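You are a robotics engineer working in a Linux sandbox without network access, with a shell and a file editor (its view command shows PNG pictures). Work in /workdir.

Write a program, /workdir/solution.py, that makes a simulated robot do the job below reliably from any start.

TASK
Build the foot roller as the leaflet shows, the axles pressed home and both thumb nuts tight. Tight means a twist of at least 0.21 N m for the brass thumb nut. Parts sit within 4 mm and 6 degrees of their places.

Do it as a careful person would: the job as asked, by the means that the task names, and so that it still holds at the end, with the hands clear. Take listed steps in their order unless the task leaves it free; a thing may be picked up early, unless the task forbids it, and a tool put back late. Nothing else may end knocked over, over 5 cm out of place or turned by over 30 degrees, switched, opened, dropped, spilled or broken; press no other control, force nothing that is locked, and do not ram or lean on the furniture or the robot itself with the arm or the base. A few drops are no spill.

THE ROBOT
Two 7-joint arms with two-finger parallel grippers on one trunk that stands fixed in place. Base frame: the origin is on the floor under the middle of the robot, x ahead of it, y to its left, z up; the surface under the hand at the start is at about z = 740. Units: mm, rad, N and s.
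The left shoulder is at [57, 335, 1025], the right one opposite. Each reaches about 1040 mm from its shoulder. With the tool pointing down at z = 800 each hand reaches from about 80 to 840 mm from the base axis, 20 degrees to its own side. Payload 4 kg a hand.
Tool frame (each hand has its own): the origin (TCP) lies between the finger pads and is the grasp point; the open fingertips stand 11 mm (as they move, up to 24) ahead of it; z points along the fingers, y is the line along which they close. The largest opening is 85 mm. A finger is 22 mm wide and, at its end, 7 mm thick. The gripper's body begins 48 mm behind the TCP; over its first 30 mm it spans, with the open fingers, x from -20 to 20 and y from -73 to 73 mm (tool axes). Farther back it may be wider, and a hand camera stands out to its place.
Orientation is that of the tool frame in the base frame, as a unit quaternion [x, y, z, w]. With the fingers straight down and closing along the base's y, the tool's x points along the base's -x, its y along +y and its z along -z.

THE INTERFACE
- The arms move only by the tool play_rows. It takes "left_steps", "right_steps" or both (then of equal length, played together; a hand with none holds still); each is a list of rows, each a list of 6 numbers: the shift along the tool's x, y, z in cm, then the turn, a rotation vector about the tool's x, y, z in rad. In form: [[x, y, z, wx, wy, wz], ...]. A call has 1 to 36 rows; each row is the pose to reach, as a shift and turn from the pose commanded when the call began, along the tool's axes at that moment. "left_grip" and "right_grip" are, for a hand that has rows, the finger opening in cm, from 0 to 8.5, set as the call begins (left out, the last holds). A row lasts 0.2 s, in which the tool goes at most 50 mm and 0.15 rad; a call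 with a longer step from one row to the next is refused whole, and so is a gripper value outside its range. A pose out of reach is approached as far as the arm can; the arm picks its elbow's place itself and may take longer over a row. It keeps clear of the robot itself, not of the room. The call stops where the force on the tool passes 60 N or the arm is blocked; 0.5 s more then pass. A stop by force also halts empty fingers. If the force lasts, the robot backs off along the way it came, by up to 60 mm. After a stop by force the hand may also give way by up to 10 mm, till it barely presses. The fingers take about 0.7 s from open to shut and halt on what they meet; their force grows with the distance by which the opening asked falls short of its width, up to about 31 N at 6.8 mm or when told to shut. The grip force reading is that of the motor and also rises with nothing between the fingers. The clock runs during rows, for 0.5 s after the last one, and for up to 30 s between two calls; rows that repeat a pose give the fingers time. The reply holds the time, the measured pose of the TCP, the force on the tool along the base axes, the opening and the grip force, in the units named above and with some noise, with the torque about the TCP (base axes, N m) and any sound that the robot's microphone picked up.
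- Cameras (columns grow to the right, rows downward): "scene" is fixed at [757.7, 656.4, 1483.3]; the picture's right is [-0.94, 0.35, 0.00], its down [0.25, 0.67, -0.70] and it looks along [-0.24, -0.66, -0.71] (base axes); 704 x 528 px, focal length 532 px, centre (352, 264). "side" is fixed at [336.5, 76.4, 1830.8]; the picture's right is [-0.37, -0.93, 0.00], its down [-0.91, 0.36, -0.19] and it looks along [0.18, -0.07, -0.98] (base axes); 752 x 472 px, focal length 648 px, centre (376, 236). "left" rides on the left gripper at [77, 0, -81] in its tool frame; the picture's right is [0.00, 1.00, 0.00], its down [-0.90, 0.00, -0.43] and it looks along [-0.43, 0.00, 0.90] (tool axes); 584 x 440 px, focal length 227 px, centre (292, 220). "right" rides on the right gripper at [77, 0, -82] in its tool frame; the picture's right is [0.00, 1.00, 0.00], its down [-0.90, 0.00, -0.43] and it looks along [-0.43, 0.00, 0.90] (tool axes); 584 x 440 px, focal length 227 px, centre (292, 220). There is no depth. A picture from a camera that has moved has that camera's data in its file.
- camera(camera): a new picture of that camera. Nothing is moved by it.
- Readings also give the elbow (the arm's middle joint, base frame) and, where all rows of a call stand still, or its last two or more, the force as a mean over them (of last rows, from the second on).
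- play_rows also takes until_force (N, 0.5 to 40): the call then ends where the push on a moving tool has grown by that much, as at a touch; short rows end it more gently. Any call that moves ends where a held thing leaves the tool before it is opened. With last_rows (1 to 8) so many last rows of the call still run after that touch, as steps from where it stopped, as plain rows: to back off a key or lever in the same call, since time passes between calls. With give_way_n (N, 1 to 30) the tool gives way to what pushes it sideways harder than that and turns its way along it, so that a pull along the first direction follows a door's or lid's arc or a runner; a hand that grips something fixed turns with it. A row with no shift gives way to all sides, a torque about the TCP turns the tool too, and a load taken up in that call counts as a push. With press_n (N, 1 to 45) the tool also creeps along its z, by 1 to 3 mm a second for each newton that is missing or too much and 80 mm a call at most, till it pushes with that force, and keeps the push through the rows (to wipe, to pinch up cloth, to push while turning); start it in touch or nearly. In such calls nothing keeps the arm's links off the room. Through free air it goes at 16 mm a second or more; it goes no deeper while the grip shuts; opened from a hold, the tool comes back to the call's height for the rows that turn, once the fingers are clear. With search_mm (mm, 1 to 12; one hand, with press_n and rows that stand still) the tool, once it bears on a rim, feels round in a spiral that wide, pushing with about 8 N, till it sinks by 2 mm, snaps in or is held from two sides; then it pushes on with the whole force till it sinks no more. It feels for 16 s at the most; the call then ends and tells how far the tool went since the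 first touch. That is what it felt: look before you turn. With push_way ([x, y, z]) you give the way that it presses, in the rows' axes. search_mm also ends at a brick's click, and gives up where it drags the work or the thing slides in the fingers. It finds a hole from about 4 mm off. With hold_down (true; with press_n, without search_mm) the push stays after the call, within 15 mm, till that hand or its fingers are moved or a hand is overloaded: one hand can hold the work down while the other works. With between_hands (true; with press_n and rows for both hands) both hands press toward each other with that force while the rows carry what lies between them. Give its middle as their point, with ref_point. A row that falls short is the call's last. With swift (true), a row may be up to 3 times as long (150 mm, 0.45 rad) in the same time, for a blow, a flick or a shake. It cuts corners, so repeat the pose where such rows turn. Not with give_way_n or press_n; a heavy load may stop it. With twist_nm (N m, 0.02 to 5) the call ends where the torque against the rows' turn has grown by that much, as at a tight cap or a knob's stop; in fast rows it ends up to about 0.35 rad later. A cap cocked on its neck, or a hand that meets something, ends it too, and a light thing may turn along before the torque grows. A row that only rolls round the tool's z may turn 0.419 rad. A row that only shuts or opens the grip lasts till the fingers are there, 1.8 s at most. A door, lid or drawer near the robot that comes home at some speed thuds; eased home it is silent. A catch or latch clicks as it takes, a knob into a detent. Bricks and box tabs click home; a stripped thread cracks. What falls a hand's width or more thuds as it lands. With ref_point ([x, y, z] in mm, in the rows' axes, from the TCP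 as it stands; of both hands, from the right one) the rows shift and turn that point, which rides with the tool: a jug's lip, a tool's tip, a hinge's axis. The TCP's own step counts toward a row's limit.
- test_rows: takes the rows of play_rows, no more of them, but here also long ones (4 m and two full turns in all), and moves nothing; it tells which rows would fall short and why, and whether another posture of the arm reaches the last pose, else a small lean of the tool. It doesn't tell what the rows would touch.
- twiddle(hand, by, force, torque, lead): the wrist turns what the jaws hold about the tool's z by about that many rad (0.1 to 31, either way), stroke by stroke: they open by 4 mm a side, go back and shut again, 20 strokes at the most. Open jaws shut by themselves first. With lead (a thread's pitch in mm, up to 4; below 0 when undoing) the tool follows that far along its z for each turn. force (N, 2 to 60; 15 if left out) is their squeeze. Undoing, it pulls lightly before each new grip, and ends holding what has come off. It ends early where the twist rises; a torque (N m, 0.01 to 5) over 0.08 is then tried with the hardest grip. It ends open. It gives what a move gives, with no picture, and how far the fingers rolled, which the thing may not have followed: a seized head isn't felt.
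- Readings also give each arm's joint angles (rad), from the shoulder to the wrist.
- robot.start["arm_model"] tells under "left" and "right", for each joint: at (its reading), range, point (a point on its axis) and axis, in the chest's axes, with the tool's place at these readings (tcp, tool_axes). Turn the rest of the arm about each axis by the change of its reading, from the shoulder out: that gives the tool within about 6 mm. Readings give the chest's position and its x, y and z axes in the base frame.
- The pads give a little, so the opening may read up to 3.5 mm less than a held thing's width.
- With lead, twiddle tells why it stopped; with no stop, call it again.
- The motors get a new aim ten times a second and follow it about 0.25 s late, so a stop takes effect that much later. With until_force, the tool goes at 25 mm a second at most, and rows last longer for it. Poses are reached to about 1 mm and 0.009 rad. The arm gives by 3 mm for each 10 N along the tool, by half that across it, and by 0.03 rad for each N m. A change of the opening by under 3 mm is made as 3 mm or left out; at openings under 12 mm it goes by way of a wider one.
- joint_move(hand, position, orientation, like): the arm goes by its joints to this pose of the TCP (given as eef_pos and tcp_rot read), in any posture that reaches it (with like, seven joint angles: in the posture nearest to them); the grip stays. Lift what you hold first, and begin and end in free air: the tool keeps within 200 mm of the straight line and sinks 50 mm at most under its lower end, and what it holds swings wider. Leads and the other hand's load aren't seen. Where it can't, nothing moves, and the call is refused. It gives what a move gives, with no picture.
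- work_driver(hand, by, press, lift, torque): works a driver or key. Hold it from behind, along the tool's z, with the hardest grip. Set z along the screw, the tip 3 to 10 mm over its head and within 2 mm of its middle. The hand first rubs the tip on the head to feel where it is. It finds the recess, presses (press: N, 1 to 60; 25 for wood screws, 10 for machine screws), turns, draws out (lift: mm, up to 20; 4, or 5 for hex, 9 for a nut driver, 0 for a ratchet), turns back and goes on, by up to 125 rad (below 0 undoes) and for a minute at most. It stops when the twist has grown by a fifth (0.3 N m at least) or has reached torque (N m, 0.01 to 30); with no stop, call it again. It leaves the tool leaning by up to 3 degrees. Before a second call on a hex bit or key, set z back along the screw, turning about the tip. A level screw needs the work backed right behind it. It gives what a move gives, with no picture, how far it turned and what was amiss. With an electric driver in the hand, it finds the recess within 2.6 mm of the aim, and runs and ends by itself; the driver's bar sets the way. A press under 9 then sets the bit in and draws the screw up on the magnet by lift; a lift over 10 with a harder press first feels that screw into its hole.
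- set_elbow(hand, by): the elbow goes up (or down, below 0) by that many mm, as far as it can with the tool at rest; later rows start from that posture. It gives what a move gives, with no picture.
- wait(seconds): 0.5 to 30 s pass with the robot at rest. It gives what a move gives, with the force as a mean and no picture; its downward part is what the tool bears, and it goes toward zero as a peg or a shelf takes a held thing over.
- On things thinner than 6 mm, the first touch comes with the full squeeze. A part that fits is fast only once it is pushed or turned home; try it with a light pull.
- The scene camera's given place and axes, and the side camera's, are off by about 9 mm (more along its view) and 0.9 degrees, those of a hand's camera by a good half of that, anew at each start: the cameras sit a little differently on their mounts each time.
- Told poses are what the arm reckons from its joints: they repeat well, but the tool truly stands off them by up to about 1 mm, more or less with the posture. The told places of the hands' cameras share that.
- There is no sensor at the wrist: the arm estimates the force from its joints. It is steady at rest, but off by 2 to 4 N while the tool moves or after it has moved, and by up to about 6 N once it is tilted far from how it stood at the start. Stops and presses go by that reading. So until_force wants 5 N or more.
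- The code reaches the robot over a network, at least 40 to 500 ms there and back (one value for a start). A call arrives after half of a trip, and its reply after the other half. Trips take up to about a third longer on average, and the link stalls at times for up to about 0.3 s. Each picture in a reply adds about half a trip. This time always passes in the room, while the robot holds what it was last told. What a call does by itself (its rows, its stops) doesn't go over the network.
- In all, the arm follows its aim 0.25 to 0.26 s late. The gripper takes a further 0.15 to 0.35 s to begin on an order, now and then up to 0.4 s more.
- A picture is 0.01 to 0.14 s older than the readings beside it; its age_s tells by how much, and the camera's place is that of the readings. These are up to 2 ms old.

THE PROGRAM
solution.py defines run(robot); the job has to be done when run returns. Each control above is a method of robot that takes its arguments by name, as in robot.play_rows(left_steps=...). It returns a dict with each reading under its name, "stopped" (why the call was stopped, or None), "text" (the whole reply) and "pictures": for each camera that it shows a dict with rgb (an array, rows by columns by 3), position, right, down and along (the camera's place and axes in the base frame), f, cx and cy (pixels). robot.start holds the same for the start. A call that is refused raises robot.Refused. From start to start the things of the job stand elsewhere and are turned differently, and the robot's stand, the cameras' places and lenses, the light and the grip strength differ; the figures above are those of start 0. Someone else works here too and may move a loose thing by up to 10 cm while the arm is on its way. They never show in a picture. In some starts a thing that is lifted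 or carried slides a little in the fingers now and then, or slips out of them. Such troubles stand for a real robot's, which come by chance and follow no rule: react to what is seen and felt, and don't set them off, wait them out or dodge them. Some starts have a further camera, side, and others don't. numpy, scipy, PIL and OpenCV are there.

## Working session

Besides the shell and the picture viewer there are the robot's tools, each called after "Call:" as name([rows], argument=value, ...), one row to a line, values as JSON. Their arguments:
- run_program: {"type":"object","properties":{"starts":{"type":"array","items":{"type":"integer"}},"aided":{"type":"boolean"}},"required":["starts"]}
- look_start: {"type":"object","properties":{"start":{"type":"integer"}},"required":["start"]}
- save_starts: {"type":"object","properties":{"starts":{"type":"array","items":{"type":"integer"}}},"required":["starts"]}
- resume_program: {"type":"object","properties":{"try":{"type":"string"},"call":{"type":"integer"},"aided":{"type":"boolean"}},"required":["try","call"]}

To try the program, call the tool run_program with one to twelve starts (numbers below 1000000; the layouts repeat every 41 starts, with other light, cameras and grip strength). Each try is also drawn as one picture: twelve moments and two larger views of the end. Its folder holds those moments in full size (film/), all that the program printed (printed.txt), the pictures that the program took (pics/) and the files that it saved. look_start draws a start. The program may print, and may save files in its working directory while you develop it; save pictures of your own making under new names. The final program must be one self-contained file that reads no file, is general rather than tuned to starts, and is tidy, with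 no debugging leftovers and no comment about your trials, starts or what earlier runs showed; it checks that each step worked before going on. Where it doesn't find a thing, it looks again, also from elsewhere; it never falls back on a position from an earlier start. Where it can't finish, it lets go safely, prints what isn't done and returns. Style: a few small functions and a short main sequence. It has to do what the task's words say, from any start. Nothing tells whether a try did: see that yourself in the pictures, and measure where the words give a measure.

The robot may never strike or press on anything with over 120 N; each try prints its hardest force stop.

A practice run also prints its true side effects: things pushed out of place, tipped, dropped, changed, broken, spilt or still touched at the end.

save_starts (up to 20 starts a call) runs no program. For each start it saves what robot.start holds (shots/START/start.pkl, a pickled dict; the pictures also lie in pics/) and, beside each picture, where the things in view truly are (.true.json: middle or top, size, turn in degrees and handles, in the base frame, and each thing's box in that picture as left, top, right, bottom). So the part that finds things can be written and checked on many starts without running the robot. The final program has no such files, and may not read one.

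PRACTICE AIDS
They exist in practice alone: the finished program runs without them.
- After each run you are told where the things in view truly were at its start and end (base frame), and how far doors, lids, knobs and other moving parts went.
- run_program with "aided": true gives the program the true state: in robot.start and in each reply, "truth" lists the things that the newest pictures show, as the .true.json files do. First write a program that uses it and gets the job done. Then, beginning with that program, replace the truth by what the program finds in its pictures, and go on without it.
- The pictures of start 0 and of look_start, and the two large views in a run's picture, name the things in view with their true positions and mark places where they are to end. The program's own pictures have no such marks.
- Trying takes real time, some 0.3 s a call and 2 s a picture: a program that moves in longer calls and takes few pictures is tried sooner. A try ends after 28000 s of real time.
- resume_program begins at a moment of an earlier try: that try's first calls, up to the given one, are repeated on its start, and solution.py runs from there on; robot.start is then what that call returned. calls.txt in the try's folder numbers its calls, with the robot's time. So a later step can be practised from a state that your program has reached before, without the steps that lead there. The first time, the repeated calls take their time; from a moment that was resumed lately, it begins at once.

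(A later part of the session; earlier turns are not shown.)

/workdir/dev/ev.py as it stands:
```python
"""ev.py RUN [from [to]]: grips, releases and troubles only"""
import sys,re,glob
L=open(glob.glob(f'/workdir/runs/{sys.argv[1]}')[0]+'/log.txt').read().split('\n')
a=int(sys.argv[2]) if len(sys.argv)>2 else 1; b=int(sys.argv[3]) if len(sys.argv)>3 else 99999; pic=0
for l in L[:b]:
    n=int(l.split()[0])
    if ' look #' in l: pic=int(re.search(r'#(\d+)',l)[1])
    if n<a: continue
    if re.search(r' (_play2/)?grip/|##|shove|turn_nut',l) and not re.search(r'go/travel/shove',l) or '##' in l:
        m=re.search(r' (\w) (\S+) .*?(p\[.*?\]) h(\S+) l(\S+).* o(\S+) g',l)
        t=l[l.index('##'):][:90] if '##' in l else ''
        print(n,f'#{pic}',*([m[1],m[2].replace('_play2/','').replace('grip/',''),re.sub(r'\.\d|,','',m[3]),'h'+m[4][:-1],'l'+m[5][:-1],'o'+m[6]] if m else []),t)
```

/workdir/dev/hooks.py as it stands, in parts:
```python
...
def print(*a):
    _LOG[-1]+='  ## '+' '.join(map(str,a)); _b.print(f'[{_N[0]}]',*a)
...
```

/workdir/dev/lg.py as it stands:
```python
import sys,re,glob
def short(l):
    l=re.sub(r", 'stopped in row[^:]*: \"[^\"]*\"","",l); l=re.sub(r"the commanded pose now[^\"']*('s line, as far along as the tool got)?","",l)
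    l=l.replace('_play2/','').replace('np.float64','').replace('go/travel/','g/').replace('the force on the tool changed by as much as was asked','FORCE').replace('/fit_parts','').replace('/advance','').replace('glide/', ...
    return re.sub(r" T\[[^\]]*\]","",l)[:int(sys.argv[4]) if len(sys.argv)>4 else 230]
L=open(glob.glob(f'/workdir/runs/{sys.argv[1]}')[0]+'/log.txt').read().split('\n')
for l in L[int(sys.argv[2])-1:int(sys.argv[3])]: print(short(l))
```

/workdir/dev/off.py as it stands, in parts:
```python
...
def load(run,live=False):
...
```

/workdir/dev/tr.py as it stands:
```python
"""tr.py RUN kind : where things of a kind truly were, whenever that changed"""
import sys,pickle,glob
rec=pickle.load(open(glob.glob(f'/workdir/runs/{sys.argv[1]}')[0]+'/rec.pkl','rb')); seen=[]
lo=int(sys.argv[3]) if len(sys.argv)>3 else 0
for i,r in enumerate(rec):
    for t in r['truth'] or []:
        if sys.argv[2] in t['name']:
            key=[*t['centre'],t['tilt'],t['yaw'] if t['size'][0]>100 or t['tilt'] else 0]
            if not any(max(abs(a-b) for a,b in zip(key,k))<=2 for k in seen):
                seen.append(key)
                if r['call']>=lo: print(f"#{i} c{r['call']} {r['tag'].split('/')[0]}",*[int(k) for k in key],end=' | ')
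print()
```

```bash
cd /workdir && python3 dev/ev.py 022_start10 400 760; python3 dev/lg.py 022_start10 440 470 330; python3 dev/tr.py 022_start10 nut 400;  python3 dev/tr.py 022_start10 frame 0
```

```text
414 #115 r pick p[392 58 762] h1.64 l0.00 o52.1 
423 #117 r let_go/mount p[613 -146 889] h-0.45 l-0.00 o64.8 
430 #119 r pick p[413 -322 765] h0.03 l0.00 o26.9 
440 #122 r let_go/mount p[699 -186 914] h0.23 l0.00 o39.1 
448 #124 r turn_nut/tighten p[699 -186 913] h0.22 l0.00 o41.3 
455 #124 l hold_frame/tighten p[520 -102 911] h-0.22 l0.74 o5.5 
456 #124 r turn_nut/tighten p[698 -187 910] h-2.74 l0.01 o41.3 
457 #124 r turn_nut/tighten p[698 -187 907] h-2.75 l0.00 o41.3 
458 #124 r turn_nut/tighten p[698 -190 908] h-2.74 l-0.00 o41.3 
459 #124 r turn_nut/tighten p[694 -195 909] h-2.72 l-0.00 o42.7 
460 #124 l let_go/tighten p[520 -103 911] h-0.22 l0.74 o18.0 
465 #124 r turn_nut/tighten p[695 -197 908] h-0.81 l0.00 o0.0 ## Trouble: a nut is off its stud.
466 #124 r rise/go/travel p[694 -197 940] h-0.81 l0.00 o0.0 ## Trouble: the nut slipped out of the right hand.
501 #136 r hold_frame/lead_frame/move_frame p[670 -187 910] h0.23 l0.00 o26.9 
503 #136 r let_go/lead_frame/move_frame p[719 -165 910] h0.22 l-0.00 o39.1 
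530 #145 r turn_nut/tighten p[718 -168 915] h2.41 l0.00 o40.3 
536 #145 l hold_frame/tighten p[540 -234 911] h-0.86 l0.75 o0.0 
537 #145 l let_go/hold_frame/tighten p[540 -234 911] h-0.86 l0.75 o12.0 
538 #145 l let_go/tighten p[540 -234 911] h-0.86 l0.75 o24.0 
542 #145 l go/park/tighten p[267 335 1081] h-0.00 l0.00 o24.0 ## Trouble: the fingers did not get hold of the frame.
568 #154 r turn_nut/tighten p[716 -167 916] h2.89 l-0.01 o42.5 
574 #154 l hold_frame/tighten p[542 -82 912] h-0.44 l0.60 o0.0 
575 #154 l let_go/hold_frame/tighten p[542 -82 912] h-0.44 l0.60 o12.0 
576 #154 l let_go/tighten p[542 -82 912] h-0.44 l0.60 o24.0 
580 #154 l go/park/tighten p[266 335 1079] h-0.00 l0.00 o24.0 ## Trouble: the fingers did not get hold of the frame.
611 #163 l hold_frame/tighten p[650 13 912] h1.84 l-0.45 o5.5 
612 #163 r turn_nut/tighten p[713 -167 913] h-2.69 l0.00 o42.0 
613 #163 r turn_nut/tighten p[713 -168 913] h0.12 l-0.00 o41.3 
614 #163 l let_go/tighten p[651 13 913] h1.84 l-0.45 o18.0 
627 #165 l pick p[420 -182 766] h-0.95 l0.00 o26.9 
630 #166 l go/travel/mount p[538 -84 847] h-0.72 l0.00 o0.0 ## Trouble: the nut slipped out of the left hand.
657 #176 l pick p[504 -83 766] h-0.75 l-0.00 o27.1 
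668 #179 l let_go/mount p[652 10 912] h0.02 l0.00 o37.9 
676 #181 l turn_nut/tighten p[653 10 913] h-3.11 l0.00 o41.3 
682 #181 r hold_frame/tighten p[713 -172 913] h-1.31 l-0.45 o27.6 
683 #181 l turn_nut/tighten p[652 10 911] h-3.30 l-0.00 o41.3 
684 #181 l turn_nut/tighten p[652 10 910] h-3.30 l-0.00 o41.3 
685 #181 l turn_nut/tighten p[652 10 909] h-3.27 l-0.00 o41.3 
686 #181 l turn_nut/tighten p[652 11 909] h-3.42 l-0.00 o40.8 
687 #181 r let_go/tighten p[713 -172 913] h-1.32 l-0.45 o39.6 
692 #181 l turn_nut/tighten p[650 10 910] h-1.45 l-0.00 o0.0 ## Trouble: a nut is off its stud.
693 #181 l rise/go/travel p[651 9 941] h-1.45 l-0.00 o0.0 ## Trouble: the nut slipped out of the left hand.
732 #196 r pick/clear_away/make_room/move_frame p[662 -12 910] h0.22 l0.15 o26.9 
736 #197 r go/travel/put_down p[655 -102 908] h0.37 l0.17 o26.9 ## Trouble: the right hand was stopped in row 1 (right hand): the arm was blocked (hand on
738 #197 r go/travel/put_down p[659 -108 908] h2.19 l0.13 o27.6 ## Trouble: the right hand was stopped in row 1 (right hand): the arm was blocked (hand on
740 #197 r go/travel/put_down p[659 -106 908] h2.71 l0.12 o26.9 ## Trouble: the right hand was stopped in row 1 (right hand): the arm was blocked (hand on
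742 #197 r let_go/withdraw p[660 -106 908] h2.72 l0.12 o39.1 
440 t811.6 r grip/let_go/mount {'right_grip': 3.8899999999999997} p[699.1, -186.5, 914.7] h0.231 l0.006 F[-0.1, 0.3, -0.7] o39.1 g0.0 q[0.3, 1.0, 0.3, 0.8, -0.2, 1.4, 0.1]
441 t813.4 r rise/mount p[699.2, -185.6, 952.5] h0.231 l0.006 F[0.2, -1.5, -0.2] o39.1 g0.0 q[0.3, 0.9, 0.3, 0.7, -0.2, 1.5, 0.1]
442 look #123
443 t817.1 r g/look_from {'right_grip': 8.5} p[699.0, -187.4, 954.1] h0.229 l-0.002 F[-0.1, -0.8, 0.0] o84.7 g0.0 q[0.3, 0.9, 0.3, 0.7, -0.2, 1.6, 0.1]
444 t818.5 r g/look_from {'right_grip': 8.5} p[697.3, -186.9, 947.5] h0.229 l-0.002 F[0.7, 1.1, -0.1] o84.7 g0.2 q[0.3, 0.9, 0.3, 0.7, -0.2, 1.5, 0.1]
445 look #124
446 t821.1 r approach/tighten {'right_grip': 3.9} p[698.6, -187.7, 936.7] h0.220 l0.003 F[-0.2, 1.7, -1.1] o39.6 g0.0 q[0.3, 0.9, 0.3, 0.7, -0.2, 1.5, 0.1]
447 t823.1 r feel/tighten {'until_force': 8} p[699.0, -187.1, 914.1] h0.226 l-0.000 F[-2.3, -0.4, -1.2] o39.6 g0.2 q[0.3, 1.0, 0.3, 0.8, -0.2, 1.4, 0.1]
448 t869.4 r turn_nut/tighten {'by': 9.42477796076938, 'lead': (1.0)} p[699.0, -186.9, 913.6] h0.226 l0.003 F[-1.4, 1.1, -0.7] o41.3 g0.1 {'fingers rolled': 9.425, 'strokes': 5} q[0.3, 1.0, 0.1, 0.8, -0.1, 1.4, 0.0]
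449 t872.6 l go/tighten {'left_grip': (4.1)} p[519.4, 116.0, 963.0] h-0.228 l0.748 F[-1.4, -0.4, 0.6] o41.3 g0.1 q[1.2, 0.3, 0.8, 2.2, 0.8, -0.0, -1.1]
450 t874.6 l go/tighten {'left_grip': (4.1)} p[519.1, 115.5, 956.0] h-0.228 l0.748 F[-1.0, -0.8, 1.4] o41.3 g0.2 q[1.3, 0.3, 0.9, 2.2, 0.8, -0.1, -1.1]
451 t877.5 l go/tighten {'left_grip': (4.1)} p[521.9, -101.3, 937.1] h-0.226 l0.753 F[-2.1, -0.1, 0.1] o41.3 g0.0 q[1.4, 0.6, 0.6, 1.8, 0.6, 0.3, -1.2]
452 t878.8 l go/tighten {'left_grip': (4.1)} p[520.0, -103.5, 935.1] h-0.224 l0.747 F[-1.5, 0.3, 1.0] o41.3 g0.0 q[1.4, 0.6, 0.6, 1.7, 0.6, 0.3, -1.2]
453 t880.1 l go/tighten {'left_grip': (4.1)} p[519.5, -102.4, 934.1] h-0.227 l0.753 F[-1.5, 0.4, 1.6] o41.3 g0.0 q[1.4, 0.6, 0.6, 1.8, 0.6, 0.3, -1.2]
454 t882.2 l feel/hold_frame/tighten {'until_force': 8} p[520.3, -102.4, 912.3] h-0.227 l0.748 F[-0.8, 0.9, 0.9] o41.3 g0.1 q[1.4, 0.7, 0.6, 1.8, 0.6, 0.2, -1.3]
455 t883.9 l grip/hold_frame/tighten {'left_grip': 0.0} p[520.2, -102.7, 911.7] h-0.225 l0.748 F[-0.7, -0.3, 0.7] o5.5 g18.6 q[1.4, 0.7, 0.6, 1.8, 0.6, 0.2, -1.3]
456 t947.4 r turn_nut/tighten {'by': 31, 'lead': (1.0), 'torque': 0.45} p[698.6, -187.4, 910.0] h-2.741 l0.015 F[-0.5, 0.3, -0.6] o41.3 g0.0 {'fingers rolled': 15.533, 'strokes': 6} q[0.4, 1.0, 0.5, 0.7, -0.4, 1.5, -2.8]
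457 t1008.1 r turn_nut/tighten {'by': 31, 'lead': (1.0), 'torque': 0.45} p[698.9, -187.9, 907.9] h-2.751 l0.008 F[0.6, -0.7, -0.2] o41.3 g0.0 {'fingers rolled': 12.566, 'strokes': 5} q[0.4, 1.0, 0.5, 0.8, -0.4, 1.5, -2.8]
458 t1076.9 r turn_nut/tighten {'by': 31, 'lead': (1.0), 'torque': 0.45} p[698.5, -190.3, 908.3] h-2.743 l-0.004 F[-1.5, 1.2, -1.0] o41.3 g0.1 {'fingers rolled': 9.425, 'strokes': 6} q[0.4, 1.0, 0.5, 0.8, -0.4, 1.4, -2.8]
459 t1146.8 r turn_nut/tighten {'by': 31, 'lead': (1.0), 'torque': 0.45} p[694.8, -195.6, 909.4] h-2.729 l-0.002 F[-1.3, 0.8, -1.0] o42.7 g0.1 {'fingers rolled': 12.566, 'strokes': 5} q[0.4, 1.0, 0.5, 0.8, -0.4, 1.4, -2.7]
460 t1148.3 l grip/let_go/tighten {'left_grip': 1.75} p[520.4, -103.1, 911.6] h-0.227 l0.746 F[-1.1, 0.4, 1.0] o18.0 g0.0 q[1.4, 0.7, 0.6, 1.8, 0.5, 0.2, -1.3]
461 t1149.4 l rise/go/tighten p[520.0, -102.4, 929.9] h-0.227 l0.746 F[-0.9, 0.1, -0.3] o18.0 g0.1 q[1.4, 0.6, 0.6, 1.8, 0.5, 0.3, -1.2]
462 t1152.3 l go/tighten p[520.5, 115.0, 955.9] h-0.226 l0.753 F[-0.5, 0.3, 0.4] o18.0 g0.1 q[1.2, 0.3, 0.8, 2.2, 0.7, -0.1, -1.0]
463 t1153.6 l rise/go/park p[520.0, 114.6, 962.1] h-0.226 l0.753 F[-1.3, 0.6, 0.4] o18.0 g0.0 q[1.2, 0.3, 0.8, 2.2, 0.7, -0.0, -1.0]
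464 t1156.5 l go/park/tighten p[266.6, 334.5, 1081.8] h-0.000 l-0.006 F[-0.6, -1.2, 0.8] o18.0 g0.1 q[0.8, -0.3, 0.6, 2.0, 0.2, 1.5, -0.3]
465 t1208.7 r turn_nut/tighten {'by': -31, 'lead': (-1.0)} p[695.3, -197.2, 908.8] h-0.819 l0.008 F[0.2, -2.0, -0.6] o0.0 g15.7 {'stopped': 'the grip shut on nothing', 'fingers rolled': -6.021, 'strokes': 5} q[0.3, 0.9, 0.2, 0.8, -0.1, 1.4, -1.0]  ## Trouble: a nut is off its stud.
466 t1209.9 r rise/go/travel p[694.5, -197.0, 940.0] h-0.819 l0.008 F[-1.1, 0.0, -1.5] o0.0 g15.9 q[0.3, 0.9, 0.2, 0.8, -0.1, 1.5, -1.0]  ## Trouble: the nut slipped out of the right hand.
467 t1211.0 r rise/go/travel p[694.4, -196.8, 945.0] h-0.819 l0.008 F[-1.5, -0.4, -0.3] o0.0 g16.2 q[0.3, 0.9, 0.2, 0.8, -0.1, 1.5, -1.0]
468 t1214.3 r g/look_from {'right_grip': 8.5} p[277.0, -268.1, 1045.3] h0.303 l0.117 F[-2.5, -0.4, 0.1] o85.2 g0.0 q[0.3, -0.3, 0.0, 2.1, 0.0, 1.2, 0.0]
469 look #125
470 t1217.2 r g/look_from {'right_grip': 8.5} p[506.7, -196.2, 1045.4] h0.300 l0.258 F[-0.3, 0.3, -2.1] o85.2 g0.0 q[0.3, 0.2, 0.0, 1.7, -0.0, 1.0, 0.0]

#0 c8 look_from 603 -171 817 0 165 | #103 c384 look_from 614 -146 817 0 154 | #125 c469 look_from 584 -227 817 0 -155 | #137 c506 look_from 632 -205 817 0 -156 | #146 c545 look_from 633 -127 817 0 154 | #155 c583 look_from 684 -79 817 0 110 | #182 c696 look_from 757 -36 817 0 166 | 
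```

```bash
cd /workdir && python3 - <<'E'
import pickle,glob
rec=pickle.load(open(glob.glob('/workdir/runs/022_start10')[0]+'/rec.pkl','rb'))
print([t['name'] for t in rec[0]['truth']])
for i in list(range(117,127))+[136,137,145,146,154,155,163,164,179,180,181,182]:
    r=rec[i]
    print(i,r['call'],r['tag'][:30],[(t['name'][:9],t['centre'],t['tilt'],t['yaw']) for t in r['truth'] or [] if any(k in t['name'] for k in('nut','frame','bar'))])
E
ls runs/022_start10 runs/022_start10/film; tail -3 runs/022_start10/printed.txt; cat dev/pv.py
```

```text
['foot roller frame', 'wooden side bar', 'pale ribbed roller', 'pale ribbed roller', 'pale ribbed roller', 'pale ribbed roller', 'dark knobbed roller', 'dark knobbed roller', 'dark knobbed roller', 'dark knobbed roller', 'red fluted roller', 'red fluted roller', 'red fluted roller', 'steel axle', 'steel axle', 'steel axle']
117 418 mount/bring_on/fit_parts/persi [('foot roll', [614.0, -146.0, 817.0], 0, 154.0), ('wooden si', [614.0, -147.0, 923.0], 0, 154.0)]
118 426 pick/bring_on/fit_parts/persis [('foot roll', [614.0, -146.0, 817.0], 0, 154.0), ('wooden si', [613.0, -146.0, 875.0], 0, 154.0)]
119 428 pick/bring_on/fit_parts/persis [('foot roll', [614.0, -146.0, 817.0], 0, 154.0), ('wooden si', [613.0, -146.0, 875.0], 0, 154.0)]
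120 431 pick/bring_on/fit_parts/persis [('foot roll', [614.0, -146.0, 817.0], 0, 154.0), ('wooden si', [613.0, -146.0, 875.0], 0, 154.0)]
121 434 mount/bring_on/fit_parts/persi [('foot roll', [614.0, -146.0, 817.0], 0, 154.0), ('wooden si', [613.0, -146.0, 875.0], 0, 154.0)]
122 439 mount/bring_on/fit_parts/persi [('foot roll', [614.0, -146.0, 817.0], 0, 154.0), ('wooden si', [614.0, -146.0, 875.0], 0, 154.0)]
123 442 mount/bring_on/fit_parts/persi [('foot roll', [614.0, -146.0, 817.0], 0, 154.0), ('wooden si', [614.0, -146.0, 875.0], 0, 154.0)]
124 445 look_from/approach/tighten/fit [('foot roll', [614.0, -146.0, 817.0], 0, 154.0), ('wooden si', [614.0, -146.0, 875.0], 0, 154.0)]
125 469 look_from/overlook/survey/pers [('foot roll', [584.0, -227.0, 817.0], 0, -155.0), ('wooden si', [584.0, -227.0, 875.0], 0, -156.0)]
126 471 look_from/overlook/survey/pers [('foot roll', [584.0, -227.0, 817.0], 0, -155.0), ('wooden si', [584.0, -227.0, 875.0], 0, -156.0)]
136 498 look_from/approach/lead_frame/ [('foot roll', [584.0, -227.0, 817.0], 0, -155.0), ('wooden si', [584.0, -227.0, 875.0], 0, -156.0)]
137 506 look_from/overlook/survey/pers [('foot roll', [632.0, -205.0, 817.0], 0, -156.0), ('wooden si', [632.0, -205.0, 875.0], 0, -156.0)]
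145 527 look_from/approach/tighten/fit [('foot roll', [632.0, -205.0, 817.0], 0, -156.0), ('wooden si', [632.0, -205.0, 875.0], 0, -156.0)]
146 545 look_from/overlook/survey/pers [('foot roll', [633.0, -127.0, 817.0], 0, 154.0), ('wooden si', [633.0, -127.0, 875.0], 0, 154.0)]
154 565 look_from/approach/tighten/fit [('foot roll', [633.0, -127.0, 817.0], 0, 154.0), ('wooden si', [633.0, -127.0, 875.0], 0, 154.0)]
155 583 look_from/overlook/survey/pers [('foot roll', [684.0, -79.0, 817.0], 0, 110.0), ('wooden si', [684.0, -79.0, 875.0], 0, 110.0)]
163 603 look_from/approach/tighten/fit [('foot roll', [684.0, -79.0, 817.0], 0, 110.0), ('wooden si', [684.0, -79.0, 875.0], 0, 110.0)]
164 623 pick/bring_on/fit_parts/persis [('foot roll', [683.0, -80.0, 817.0], 0, 109.0), ('wooden si', [683.0, -79.0, 875.0], 0, 108.0)]
179 667 mount/bring_on/fit_parts/persi [('foot roll', [683.0, -79.0, 817.0], 0, 109.0), ('wooden si', [683.0, -78.0, 875.0], 0, 108.0)]
180 670 mount/bring_on/fit_parts/persi [('foot roll', [683.0, -79.0, 817.0], 0, 109.0), ('wooden si', [683.0, -78.0, 875.0], 0, 108.0)]
181 673 look_from/approach/tighten/fit [('foot roll', [683.0, -79.0, 817.0], 0, 109.0), ('wooden si', [683.0, -78.0, 875.0], 0, 108.0)]
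182 696 look_from/overlook/survey/pers [('foot roll', [757.0, -36.0, 817.0], 0, 166.0), ('wooden si', [756.0, -36.0, 875.0], 0, 165.0)]
runs/022_start10:
calls.txt
film
film.png
log.txt
pics
printed.txt
rec.pkl
solution.py

runs/022_start10/film:
00_0s.png
01_56s.png
02_112s.png
03_179s.png
04_279s.png
05_435s.png
06_603s.png
07_786s.png
08_1077s.png
09_1388s.png
10_1816s.png
11_2315s.png
[738] Trouble: the right hand was stopped in row 1 (right hand): the arm was blocked (hand on something outside); the commanded pose is now the measured one.
[740] Trouble: the right hand was stopped in row 1 (right hand): the arm was blocked (hand on something outside); the commanded pose is now the measured one.
[740] Stopped after too many attempts. Not done: nut on seat 2 is missing.
"""pv.py RUN x,y,z half idx... : crops round a point"""
import sys; sys.path.insert(0,'/workdir/dev')
from off import *
ims=[]
for spec in sys.argv[2:]:
    run,at,half,idx=spec.split(':'); P,m=load(run,True); at=np.array(eval(at),float); half=int(half)
    for i in eval(idx+','):
        im=cv2.resize(crop(P[i],at,half=half,gain=1.5),(300,300)); cv2.putText(im,f'{run[-2:]}#{i}',(2,14),0,.5,(0,255,255)); ims.append(im)
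sheet(ims,int(sys.argv[1]))
```

```bash
cd /workdir && for s in 9 17 29 16 27 30 19 22 18 24 10; do echo == $s; grep -E "turn_nut" runs/022_start$s/log.txt | sed -E "s/_play2\///g; s/np.float64//g; s/'lead': \([-0-9.]+\),? ?//; s/turn_nut\/tighten//; s/'fingers rolled'/fr/; s/ g[0-9.]+ / /; s/ q\[.*\]//; s/ l-?0.0[0-9]+//" | cut -c1-230; done
```

```text
== 9
665 t1133.0 r  {'by': 9.42477796076938, } p[534.4, -295.6, 913.0] h-3.064 F[-0.4, -0.1, -0.5] T[-0.04, -0.11, 0.07] o41.5 {fr: 9.425, 'strokes': 4}
672 t1204.0 r  {'by': 31, 'torque': 0.45} p[535.4, -295.6, 911.9] h-3.596 F[-0.7, 1.1, 0.4] T[-0.23, -0.16, -0.06] o40.9 {fr: 13.09, 'strokes': 5}
673 t1263.6 r  {'by': 31, 'torque': 0.45} p[534.9, -295.4, 910.6] h-3.600 F[1.4, 0.7, 0.5] T[-0.15, 0.11, 0.04] o40.9 {fr: 12.566, 'strokes': 5}
674 t1292.1 r  {'by': 31, 'torque': 0.45} p[533.6, -294.2, 910.4] h-2.943 F[0.3, 1.0, -0.4] T[-0.14, -0.07, 0.01] o40.9 {'stopped': 'the twist at the wrist rose to the torque asked for', fr: 2.88, 'strokes': 3}
707 t1386.3 l  {'by': 9.42477796076938, } p[568.9, -111.3, 913.1] h-0.724 F[-1.6, -0.8, 3.4] T[0.08, -0.04, 0.0] o41.2 {fr: 9.425, 'strokes': 5}
715 t1461.3 l  {'by': 31, 'torque': 0.45} p[569.9, -112.3, 910.7] h-3.518 F[0.0, -0.2, 3.0] T[0.02, 0.15, -0.03] o40.9 {fr: 15.359, 'strokes': 6}
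716 t1538.3 l  {'by': 31, 'torque': 0.45} p[571.5, -110.8, 910.2] h-0.947 F[-0.5, 1.2, 1.5] T[-0.23, 0.14, -0.04] o40.9 {'stopped': 'the twist at the wrist rose to the torque asked for', fr: 12.793, 'strokes': 7}
== 17
763 t1202.0 r  {'by': 9.42477796076938, } p[537.2, -266.1, 913.2] h-3.008 F[0.4, -1.1, 0.7] T[0.23, 0.02, 0.05] o42.0 {fr: 9.425, 'strokes': 4}
770 t1272.5 r  {'by': 31, 'torque': 0.45} p[537.7, -266.1, 912.5] h-3.536 F[2.1, -1.3, 0.7] T[0.29, 0.26, 0.24] o42.8 {fr: 13.09, 'strokes': 5}
771 t1332.0 r  {'by': 31, 'torque': 0.45} p[537.5, -265.6, 910.4] h-3.544 F[2.0, -0.9, 0.7] T[0.0, 0.43, 0.13] o42.0 {fr: 12.566, 'strokes': 5}
772 t1359.7 r  {'by': 31, 'torque': 0.45} p[538.3, -265.4, 910.0] h-3.066 F[2.2, -0.3, -0.5] T[-0.06, 0.44, 0.15] o41.1 {'stopped': 'it turns too hard, or the strokes slip, at about 0.35 N m', fr: 2.426, 'strokes': 3}
806 t1459.2 l  {'by': 9.42477796076938, } p[576.9, -84.9, 913.8] h-0.685 F[0.5, -1.1, -0.9] T[0.21, 0.1, 0.08] o42.0 {fr: 9.425, 'strokes': 5}
813 t1533.1 l  {'by': 31, 'torque': 0.45} p[577.5, -85.6, 911.5] h-3.659 F[0.9, -0.2, -0.9] T[0.1, 0.19, 0.09] o41.1 {fr: 15.533, 'strokes': 6}
814 t1593.1 l  {'by': 31, 'torque': 0.45} p[578.6, -85.8, 909.2] h-3.667 F[2.5, 1.0, 0.2] T[-0.2, 0.47, 0.07] o41.1 {fr: 12.566, 'strokes': 5}
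815 t1669.5 l  {'by': 31, 'torque': 0.45} p[584.9, -87.6, 910.0] h-1.616 F[0.7, -0.7, 0.4] T[0.09, 0.06, 0.0] o41.1 {fr: 10.524, 'strokes': 6}
816 t1727.9 l  {'by': 31, 'torque': 0.45} p[587.1, -87.4, 909.7] h-1.330 F[0.9, -1.1, -0.8] T[0.29, 0.16, 0.19] o41.1 {'stopped': 'the twist at the wrist rose to the torque asked for', fr: 5.288, 'strokes': 7}
== 29
566 t1024.9 r  {'by': 9.42477796076938, } p[449.8, 92.8, 913.7] h-1.799 F[0.0, -0.2, 1.7] T[-0.17, 0.13, 0.23] o42.1 {fr: 9.425, 'strokes': 4}
573 t1096.5 r  {'by': 31, 'torque': 0.45} p[450.1, 93.3, 912.2] h-2.323 F[1.6, 2.4, 2.1] T[-0.6, 0.26, 0.1] o41.3 {fr: 13.09, 'strokes': 5}
574 t1168.6 r  {'by': 31, 'torque': 0.45} p[449.4, 93.9, 910.4] h-2.323 F[0.6, 0.8, 3.3] T[-0.36, 0.07, 0.11] o41.3 {fr: 15.708, 'strokes': 6}
575 t1193.9 r  {'by': 31, 'torque': 0.45} p[448.6, 95.6, 910.1] h0.977 F[-2.2, 0.6, 1.5] T[-0.21, -0.3, 0.04] o42.5 {'stopped': 'the twist at the wrist rose to the torque asked for', fr: 0.89, 'strokes': 2}
623 t1318.5 l  {'by': 9.42477796076938, } p[637.1, 92.9, 913.3] h-0.397 F[-1.1, -0.5, -3.5] T[0.01, -0.22, 0.1] o41.3 {fr: 9.425, 'strokes': 5}
630 t1393.8 l  {'by': 31, 'torque': 0.45} p[636.4, 93.1, 909.6] h-3.374 F[0.4, -2.5, -2.0] T[0.29, 0.04, 0.13] o41.3 {fr: 15.533, 'strokes': 6}
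631 t1453.2 l  {'by': 31, 'torque': 0.45} p[636.0, 92.9, 906.6] h-3.378 F[0.6, -3.0, -3.1] T[0.35, 0.0, 0.0] o41.3 {fr: 12.566, 'strokes': 5}
632 t1478.5 l  {'by': 31, 'torque': 0.45} p[635.9, 93.4, 907.0] h-1.317 F[0.1, -0.6, -2.3] T[-0.08, -0.16, 0.15] o40.6 {'stopped': 'the twist at the wrist rose to the torque asked for', fr: 0.908, 'strokes': 2}
== 16
574 t1020.5 r  {'by': 9.42477796076938, } p[495.2, 156.6, 913.4] h0.836 F[-0.5, 0.9, -0.6] T[-0.03, -0.16, -0.08] o41.1 {fr: 9.425, 'strokes': 5}
581 t1095.9 r  {'by': 31, 'torque': 0.45} p[495.8, 157.3, 911.7] h-2.127 F[-1.3, -0.6, -0.1] T[0.16, 0.0, 0.09] o40.8 {fr: 15.533, 'strokes': 6}
582 t1155.6 r  {'by': 31, 'torque': 0.45} p[496.8, 157.6, 910.9] h-2.131 F[-1.2, -0.5, 0.1] T[0.11, -0.14, 0.11] o40.8 {fr: 12.566, 'strokes': 5}
583 t1177.5 r  {'by': 31, 'torque': 0.45} p[497.0, 158.3, 911.4] h0.470 F[-0.2, 0.3, -0.8] T[-0.08, 0.11, 0.2] o40.8 {'stopped': 'the twist at the wrist rose to the torque asked for', fr: 0.367, 'strokes': 2}
630 t1289.2 l  {'by': 9.42477796076938, } p[526.6, 341.0, 913.9] h-3.122 F[0.7, 0.5, 1.6] T[-0.12, 0.16, -0.15] o42.0 {fr: 9.425, 'strokes': 4}
637 t1373.9 l  {'by': 31, 'torque': 0.45} p[525.5, 340.9, 911.7] h-3.651 F[1.6, 0.8, 0.5] T[-0.09, 0.12, -0.27] o42.0 {fr: 16.232, 'strokes': 6}
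638 t1433.7 l  {'by': 31, 'torque': 0.45} p[525.6, 341.0, 910.2] h-3.655 F[1.9, 0.9, 1.3] T[-0.06, 0.18, -0.07] o42.0 {fr: 12.566, 'strokes': 5}
639 t1455.7 l  {'by': 31, 'torque': 0.45} p[526.1, 340.9, 910.7] h-0.587 F[0.2, 1.5, 1.8] T[-0.4, -0.09, -0.21] o40.8 {'stopped': 'the twist at the wrist rose to the torque asked for', fr: 0.017, 'strokes': 2}
== 27
602 t986.4 r  {'by': 9.42477796076938, } p[656.2, -279.3, 913.8] h-3.054 F[-1.0, 1.0, -1.3] T[-0.19, -0.1, -0.09] o41.3 {fr: 9.425, 'strokes': 4}
609 t1071.4 r  {'by': 31, 'torque': 0.45} p[656.4, -279.2, 913.1] h-3.064 F[-0.8, 1.0, -0.9] T[-0.06, -0.06, -0.17] o41.3 {fr: 15.708, 'strokes': 6}
610 t1155.3 r  {'by': 31, 'torque': 0.45} p[656.4, -278.3, 911.8] h-2.356 F[0.1, 0.6, -1.1] T[-0.19, -0.03, -0.1] o41.3 {fr: 15.01, 'strokes': 7}
611 t1228.8 r  {'by': 31, 'torque': 0.45} p[645.7, -291.4, 914.6] h-3.066 F[0.0, 1.3, -1.3] T[-0.16, 0.13, -0.11] o42.1 {fr: 13.265, 'strokes': 5}
612 t1283.2 r  {'by': 31, 'torque': 0.45} p[638.9, -293.8, 914.7] h-0.380 F[-0.6, 1.6, -0.3] T[-0.23, 0.08, -0.03] o42.1 {'stopped': 'it turns too hard, or the strokes slip, at about 0.40 N m', fr: 6.283, 'strokes': 5}
645 t1378.7 l  {'by': 9.42477796076938, } p[524.5, -145.9, 914.1] h-0.797 F[-0.8, -0.8, 0.2] T[0.01, -0.29, 0.03] o41.3 {fr: 9.425, 'strokes': 5}
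652 t1453.4 l  {'by': 31, 'torque': 0.45} p[523.8, -146.1, 911.9] h-3.765 F[-0.2, -0.4, 0.6] T[0.07, -0.19, 0.07] o41.3 {fr: 15.533, 'strokes': 6}
653 t1531.9 l  {'by': 31, 'torque': 0.45} p[523.6, -146.7, 909.2] h-1.203 F[-0.4, -0.5, -0.4] T[0.07, -0.24, 0.22] o41.3 {'stopped': 'it turns too hard, or the strokes slip, at about 0.37 N m', fr: 12.566, 'strokes': 7}
== 30
733 t1308.7 r  {'by': 9.42477796076938, } p[719.5, -217.5, 914.1] h0.180 F[-1.7, -0.1, 0.1] T[-0.14, -0.39, 0.04] o41.6 {fr: 9.425, 'strokes': 5}
740 t1383.5 r  {'by': 31, 'torque': 0.45} p[718.8, -218.2, 912.0] h-2.788 F[1.0, 1.0, 0.4] T[-0.33, 0.16, 0.02] o42.0 {fr: 15.533, 'strokes': 6}
741 t1443.4 r  {'by': 31, 'torque': 0.45} p[717.6, -219.3, 911.1] h-2.786 F[-0.3, 0.5, 0.4] T[-0.22, 0.06, 0.03] o40.7 {fr: 12.566, 'strokes': 5}
742 t1465.3 r  {'by': 31, 'torque': 0.45} p[717.8, -219.7, 911.2] h0.036 F[-1.4, 1.0, -0.5] T[-0.26, -0.15, -0.12] o40.7 {'stopped': 'the twist at the wrist rose to the torque asked for', fr: 0.192, 'strokes': 2}
805 t1609.1 l  {'by': 9.42477796076938, } p[558.8, -117.3, 914.9] h-0.741 F[0.1, 1.5, -1.1] T[-0.27, 0.01, -0.03] o40.7 {fr: 9.425, 'strokes': 5}
812 t1684.4 l  {'by': 31, 'torque': 0.45} p[559.1, -116.5, 912.2] h-3.703 F[-0.3, 1.3, -0.1] T[-0.15, -0.12, 0.15] o40.7 {fr: 15.533, 'strokes': 6}
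813 t1744.2 l  {'by': 31, 'torque': 0.45} p[560.7, -114.8, 910.4] h-3.709 F[-1.3, 0.6, -0.4] T[0.01, -0.14, 0.16] o40.7 {fr: 12.566, 'strokes': 5}
814 t1766.1 l  {'by': 31, 'torque': 0.45} p[560.9, -114.7, 910.7] h-1.079 F[-0.8, -0.1, 0.0] T[-0.14, -0.03, 0.15] o40.7 {'stopped': 'the twist at the wrist rose to the torque asked for', fr: 0.367, 'strokes': 2}
== 19
655 t993.1 l  {'by': 9.42477796076938, } p[491.9, 126.8, 913.4] h-3.591 F[-0.4, -0.8, 0.6] T[-0.03, -0.25, 0.07] o42.0 {fr: 9.425, 'strokes': 4}
662 t1063.5 l  {'by': 31, 'torque': 0.45} p[491.7, 126.7, 911.2] h-4.120 F[-0.3, -1.6, 0.5] T[0.27, -0.19, 0.03] o41.6 {fr: 13.09, 'strokes': 5}
663 t1122.7 l  {'by': 31, 'torque': 0.45} p[491.8, 127.4, 909.3] h-4.123 F[-0.2, -0.2, 2.5] T[-0.14, -0.19, 0.03] o42.0 {fr: 12.566, 'strokes': 5}
664 t1149.5 l  {'by': 31, 'torque': 0.45} p[492.7, 127.8, 909.3] h-3.352 F[-0.1, -1.1, -0.1] T[-0.02, -0.19, -0.07] o41.2 {'stopped': 'the twist at the wrist rose to the torque asked for', fr: 2.548, 'strokes': 3}
697 t1240.4 r  {'by': 9.42477796076938, } p[520.0, -58.5, 913.4] h0.014 F[0.3, -0.5, -0.2] T[0.01, 0.09, 0.0] o42.0 {fr: 9.425, 'strokes': 5}
704 t1312.8 r  {'by': 31, 'torque': 0.45} p[517.8, -58.5, 911.9] h-2.953 F[0.5, 0.4, -0.7] T[-0.18, 0.11, 0.03] o42.0 {fr: 15.533, 'strokes': 6}
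705 t1372.3 r  {'by': 31, 'torque': 0.45} p[517.4, -58.8, 910.9] h-2.955 F[0.7, 0.2, -0.8] T[-0.09, 0.01, -0.04] o41.2 {fr: 12.566, 'strokes': 5}
706 t1440.6 r  {'by': 31, 'torque': 0.45} p[515.0, -59.3, 910.9] h-0.549 F[0.4, -0.2, -1.4] T[-0.1, 0.11, 0.16] o40.4 {fr: 8.063, 'strokes': 6}
707 t1472.3 r  {'by': 31, 'torque': 0.45} p[513.4, -59.8, 911.1] h-0.938 F[0.9, 0.6, -0.7] T[-0.11, 0.01, -0.19] o41.2 {'stopped': 'the twist at the wrist rose to the torque asked for', fr: 2.827, 'strokes': 4}
== 22
== 18
589 t1036.9 r  {'by': 9.42477796076938, } p[654.2, -39.8, 914.2] h0.460 F[0.8, -0.2, -1.6] T[-0.35, 0.32, -0.22] o41.3 {fr: 9.425, 'strokes': 5}
596 t1113.0 r  {'by': 31, 'torque': 0.45} p[654.3, -39.7, 913.0] h-2.520 F[0.8, 0.0, 0.2] T[-0.07, 0.14, -0.08] o41.3 {fr: 15.533, 'strokes': 6}
597 t1195.8 r  {'by': 31, 'torque': 0.45} p[654.5, -39.4, 911.4] h-1.367 F[1.0, -0.8, -0.3] T[-0.11, 0.4, -0.17] o41.3 {fr: 14.556, 'strokes': 7}
598 t1265.8 r  {'by': 31, 'torque': 0.45} p[652.7, -39.8, 911.8] h-2.384 F[0.3, -1.1, -1.4] T[0.05, 0.2, -0.2] o42.1 {fr: 13.614, 'strokes': 5}
599 t1335.0 r  {'by': 31, 'torque': 0.45} p[648.9, -42.1, 910.8] h-2.362 F[1.8, 0.4, 0.1] T[-0.11, 0.38, -0.36] o41.6 {fr: 12.566, 'strokes': 5}
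605 t1413.9 r  {'by': -31, } p[649.5, -42.5, 912.7] h3.058 F[0.3, -0.2, -2.4] T[-0.12, 0.1, -0.35] o41.6 {fr: -14.853, 'strokes': 7}  ## Trouble: a nut does not run down its thread.
639 t1551.4 r  {'by': 31, 'torque': 0.45} p[561.9, -209.6, 915.5] h-1.063 F[0.6, 0.2, -2.4] T[-0.18, 0.35, -0.3] o12.7 {fr: 13.893, 'strokes': 9}
640 t1552.7 r grip/let_go/ {'right_grip': 2.4699999999999998} p[561.9, -209.6, 915.5] h-1.063 F[0.6, 0.2, -2.4] T[-0.17, 0.35, -0.3] o24.8 {}
== 24
622 t1082.9 r  {'by': 9.42477796076938, } p[488.2, -107.7, 913.0] h-2.657 F[0.1, -1.6, 0.4] T[0.17, 0.03, 0.0] o41.3 {fr: 9.425, 'strokes': 4}
629 t1155.2 r  {'by': 31, 'torque': 0.45} p[489.0, -109.9, 911.6] h-3.192 F[-0.3, -1.3, 0.3] T[0.0, -0.02, -0.18] o41.3 {fr: 13.09, 'strokes': 5}
630 t1215.5 r  {'by': 31, 'torque': 0.45} p[488.9, -109.9, 908.8] h-3.196 F[0.7, -1.4, 0.0] T[0.11, 0.21, -0.14] o41.3 {fr: 12.566, 'strokes': 5}
631 t1270.2 r  {'by': 31, 'torque': 0.45} p[489.5, -108.5, 909.5] h-0.514 F[0.8, -0.9, -0.1] T[0.11, 0.25, -0.12] o41.3 {'stopped': 'it turns too hard, or the strokes slip, at about 0.39 N m', fr: 6.283, 'strokes': 5}
== 10
448 t869.4 r  {'by': 9.42477796076938, } p[699.0, -186.9, 913.6] h0.226 F[-1.4, 1.1, -0.7] T[0.01, -0.14, 0.2] o41.3 {fr: 9.425, 'strokes': 5}
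456 t947.4 r  {'by': 31, 'torque': 0.45} p[698.6, -187.4, 910.0] h-2.741 F[-0.5, 0.3, -0.6] T[0.13, 0.11, 0.13] o41.3 {fr: 15.533, 'strokes': 6}
457 t1008.1 r  {'by': 31, 'torque': 0.45} p[698.9, -187.9, 907.9] h-2.751 F[0.6, -0.7, -0.2] T[0.12, 0.18, 0.07] o41.3 {fr: 12.566, 'strokes': 5}
458 t1076.9 r  {'by': 31, 'torque': 0.45} p[698.5, -190.3, 908.3] h-2.743 F[-1.5, 1.2, -1.0] T[-0.23, -0.06, 0.12] o41.3 {fr: 9.425, 'strokes': 6}
459 t1146.8 r  {'by': 31, 'torque': 0.45} p[694.8, -195.6, 909.4] h-2.729 F[-1.3, 0.8, -1.0] T[0.02, 0.0, 0.19] o42.7 {fr: 12.566, 'strokes': 5}
465 t1208.7 r  {'by': -31, } p[695.3, -197.2, 908.8] h-0.819 F[0.2, -2.0, -0.6] T[0.41, 0.27, 0.13] o0.0 {'stopped': 'the grip shut on nothing', fr: -6.021, 'strokes': 5}  ## Trouble: a nut is off its stud.
530 t1388.4 r  {'by': 9.42477796076938, } p[718.3, -168.2, 915.9] h2.418 F[0.7, -0.7, 1.8] T[0.06, 0.29, 0.12] o40.3 {'stopped': 'it turns too hard, or the strokes slip, at about 0.35 N m', fr: 5.76, 'strokes': 9}
568 t1529.0 r  {'by': 9.42477796076938, } p[716.7, -167.1, 916.0] h2.895 F[-0.6, -0.1, 0.0] T[0.25, 0.13, 0.13] o42.5 {'stopped': 'it turns too hard, or the strokes slip, at about 0.43 N m', fr: 6.528, 'strokes': 9}
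612 t1683.5 r  {'by': 31, 'torque': 0.45} p[713.4, -167.7, 913.8] h-2.692 F[-2.4, 0.5, -1.0] T[0.14, -0.31, 0.25] o42.0 {fr: 15.533, 'strokes': 6}
613 t1724.3 r  {'by': 31, 'torque': 0.45} p[713.2, -168.6, 913.9] h0.128 F[0.5, 1.5, -1.8] T[-0.07, 0.23, 0.26] o41.3 {'stopped': 'it turns too hard, or the strokes slip, at about 0.34 N m', fr: 3.246, 'strokes': 4}
676 t1865.7 l  {'by': 9.42477796076938, } p[653.2, 10.5, 913.8] h-3.118 F[-1.0, -0.1, 1.9] T[0.2, -0.29, 0.13] o41.3 {fr: 9.425, 'strokes': 4}
683 t1936.9 l  {'by': 31, 'torque': 0.45} p[652.1, 10.3, 911.3] h-3.300 F[-0.6, 0.3, 0.8] T[0.08, -0.21, 0.06] o41.3 {fr: 12.741, 'strokes': 5}
684 t1997.0 l  {'by': 31, 'torque': 0.45} p[652.8, 10.5, 910.2] h-3.304 F[0.2, -0.8, 1.5] T[0.04, -0.05, 0.22] o41.3 {fr: 12.566, 'strokes': 5}
685 t2060.5 l  {'by': 31, 'torque': 0.45} p[652.9, 10.9, 909.8] h-3.270 F[-1.3, -0.6, 2.3] T[0.08, -0.3, 0.06] o41.3 {fr: 12.566, 'strokes': 5}
686 t2128.6 l  {'by': 31, 'torque': 0.45} p[652.8, 11.3, 909.9] h-3.429 F[0.0, -1.2, 1.1] T[0.24, -0.25, 0.15] o40.8 {fr: 12.741, 'strokes': 5}
692 t2228.7 l  {'by': -31, } p[650.4, 10.1, 910.0] h-1.458 F[-0.8, -1.5, 1.5] T[0.21, -0.1, 0.11] o0.0 {'stopped': 'the grip shut on nothing', fr: -12.427, 'strokes': 10}  ## Trouble: a nut is off its stud.
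```

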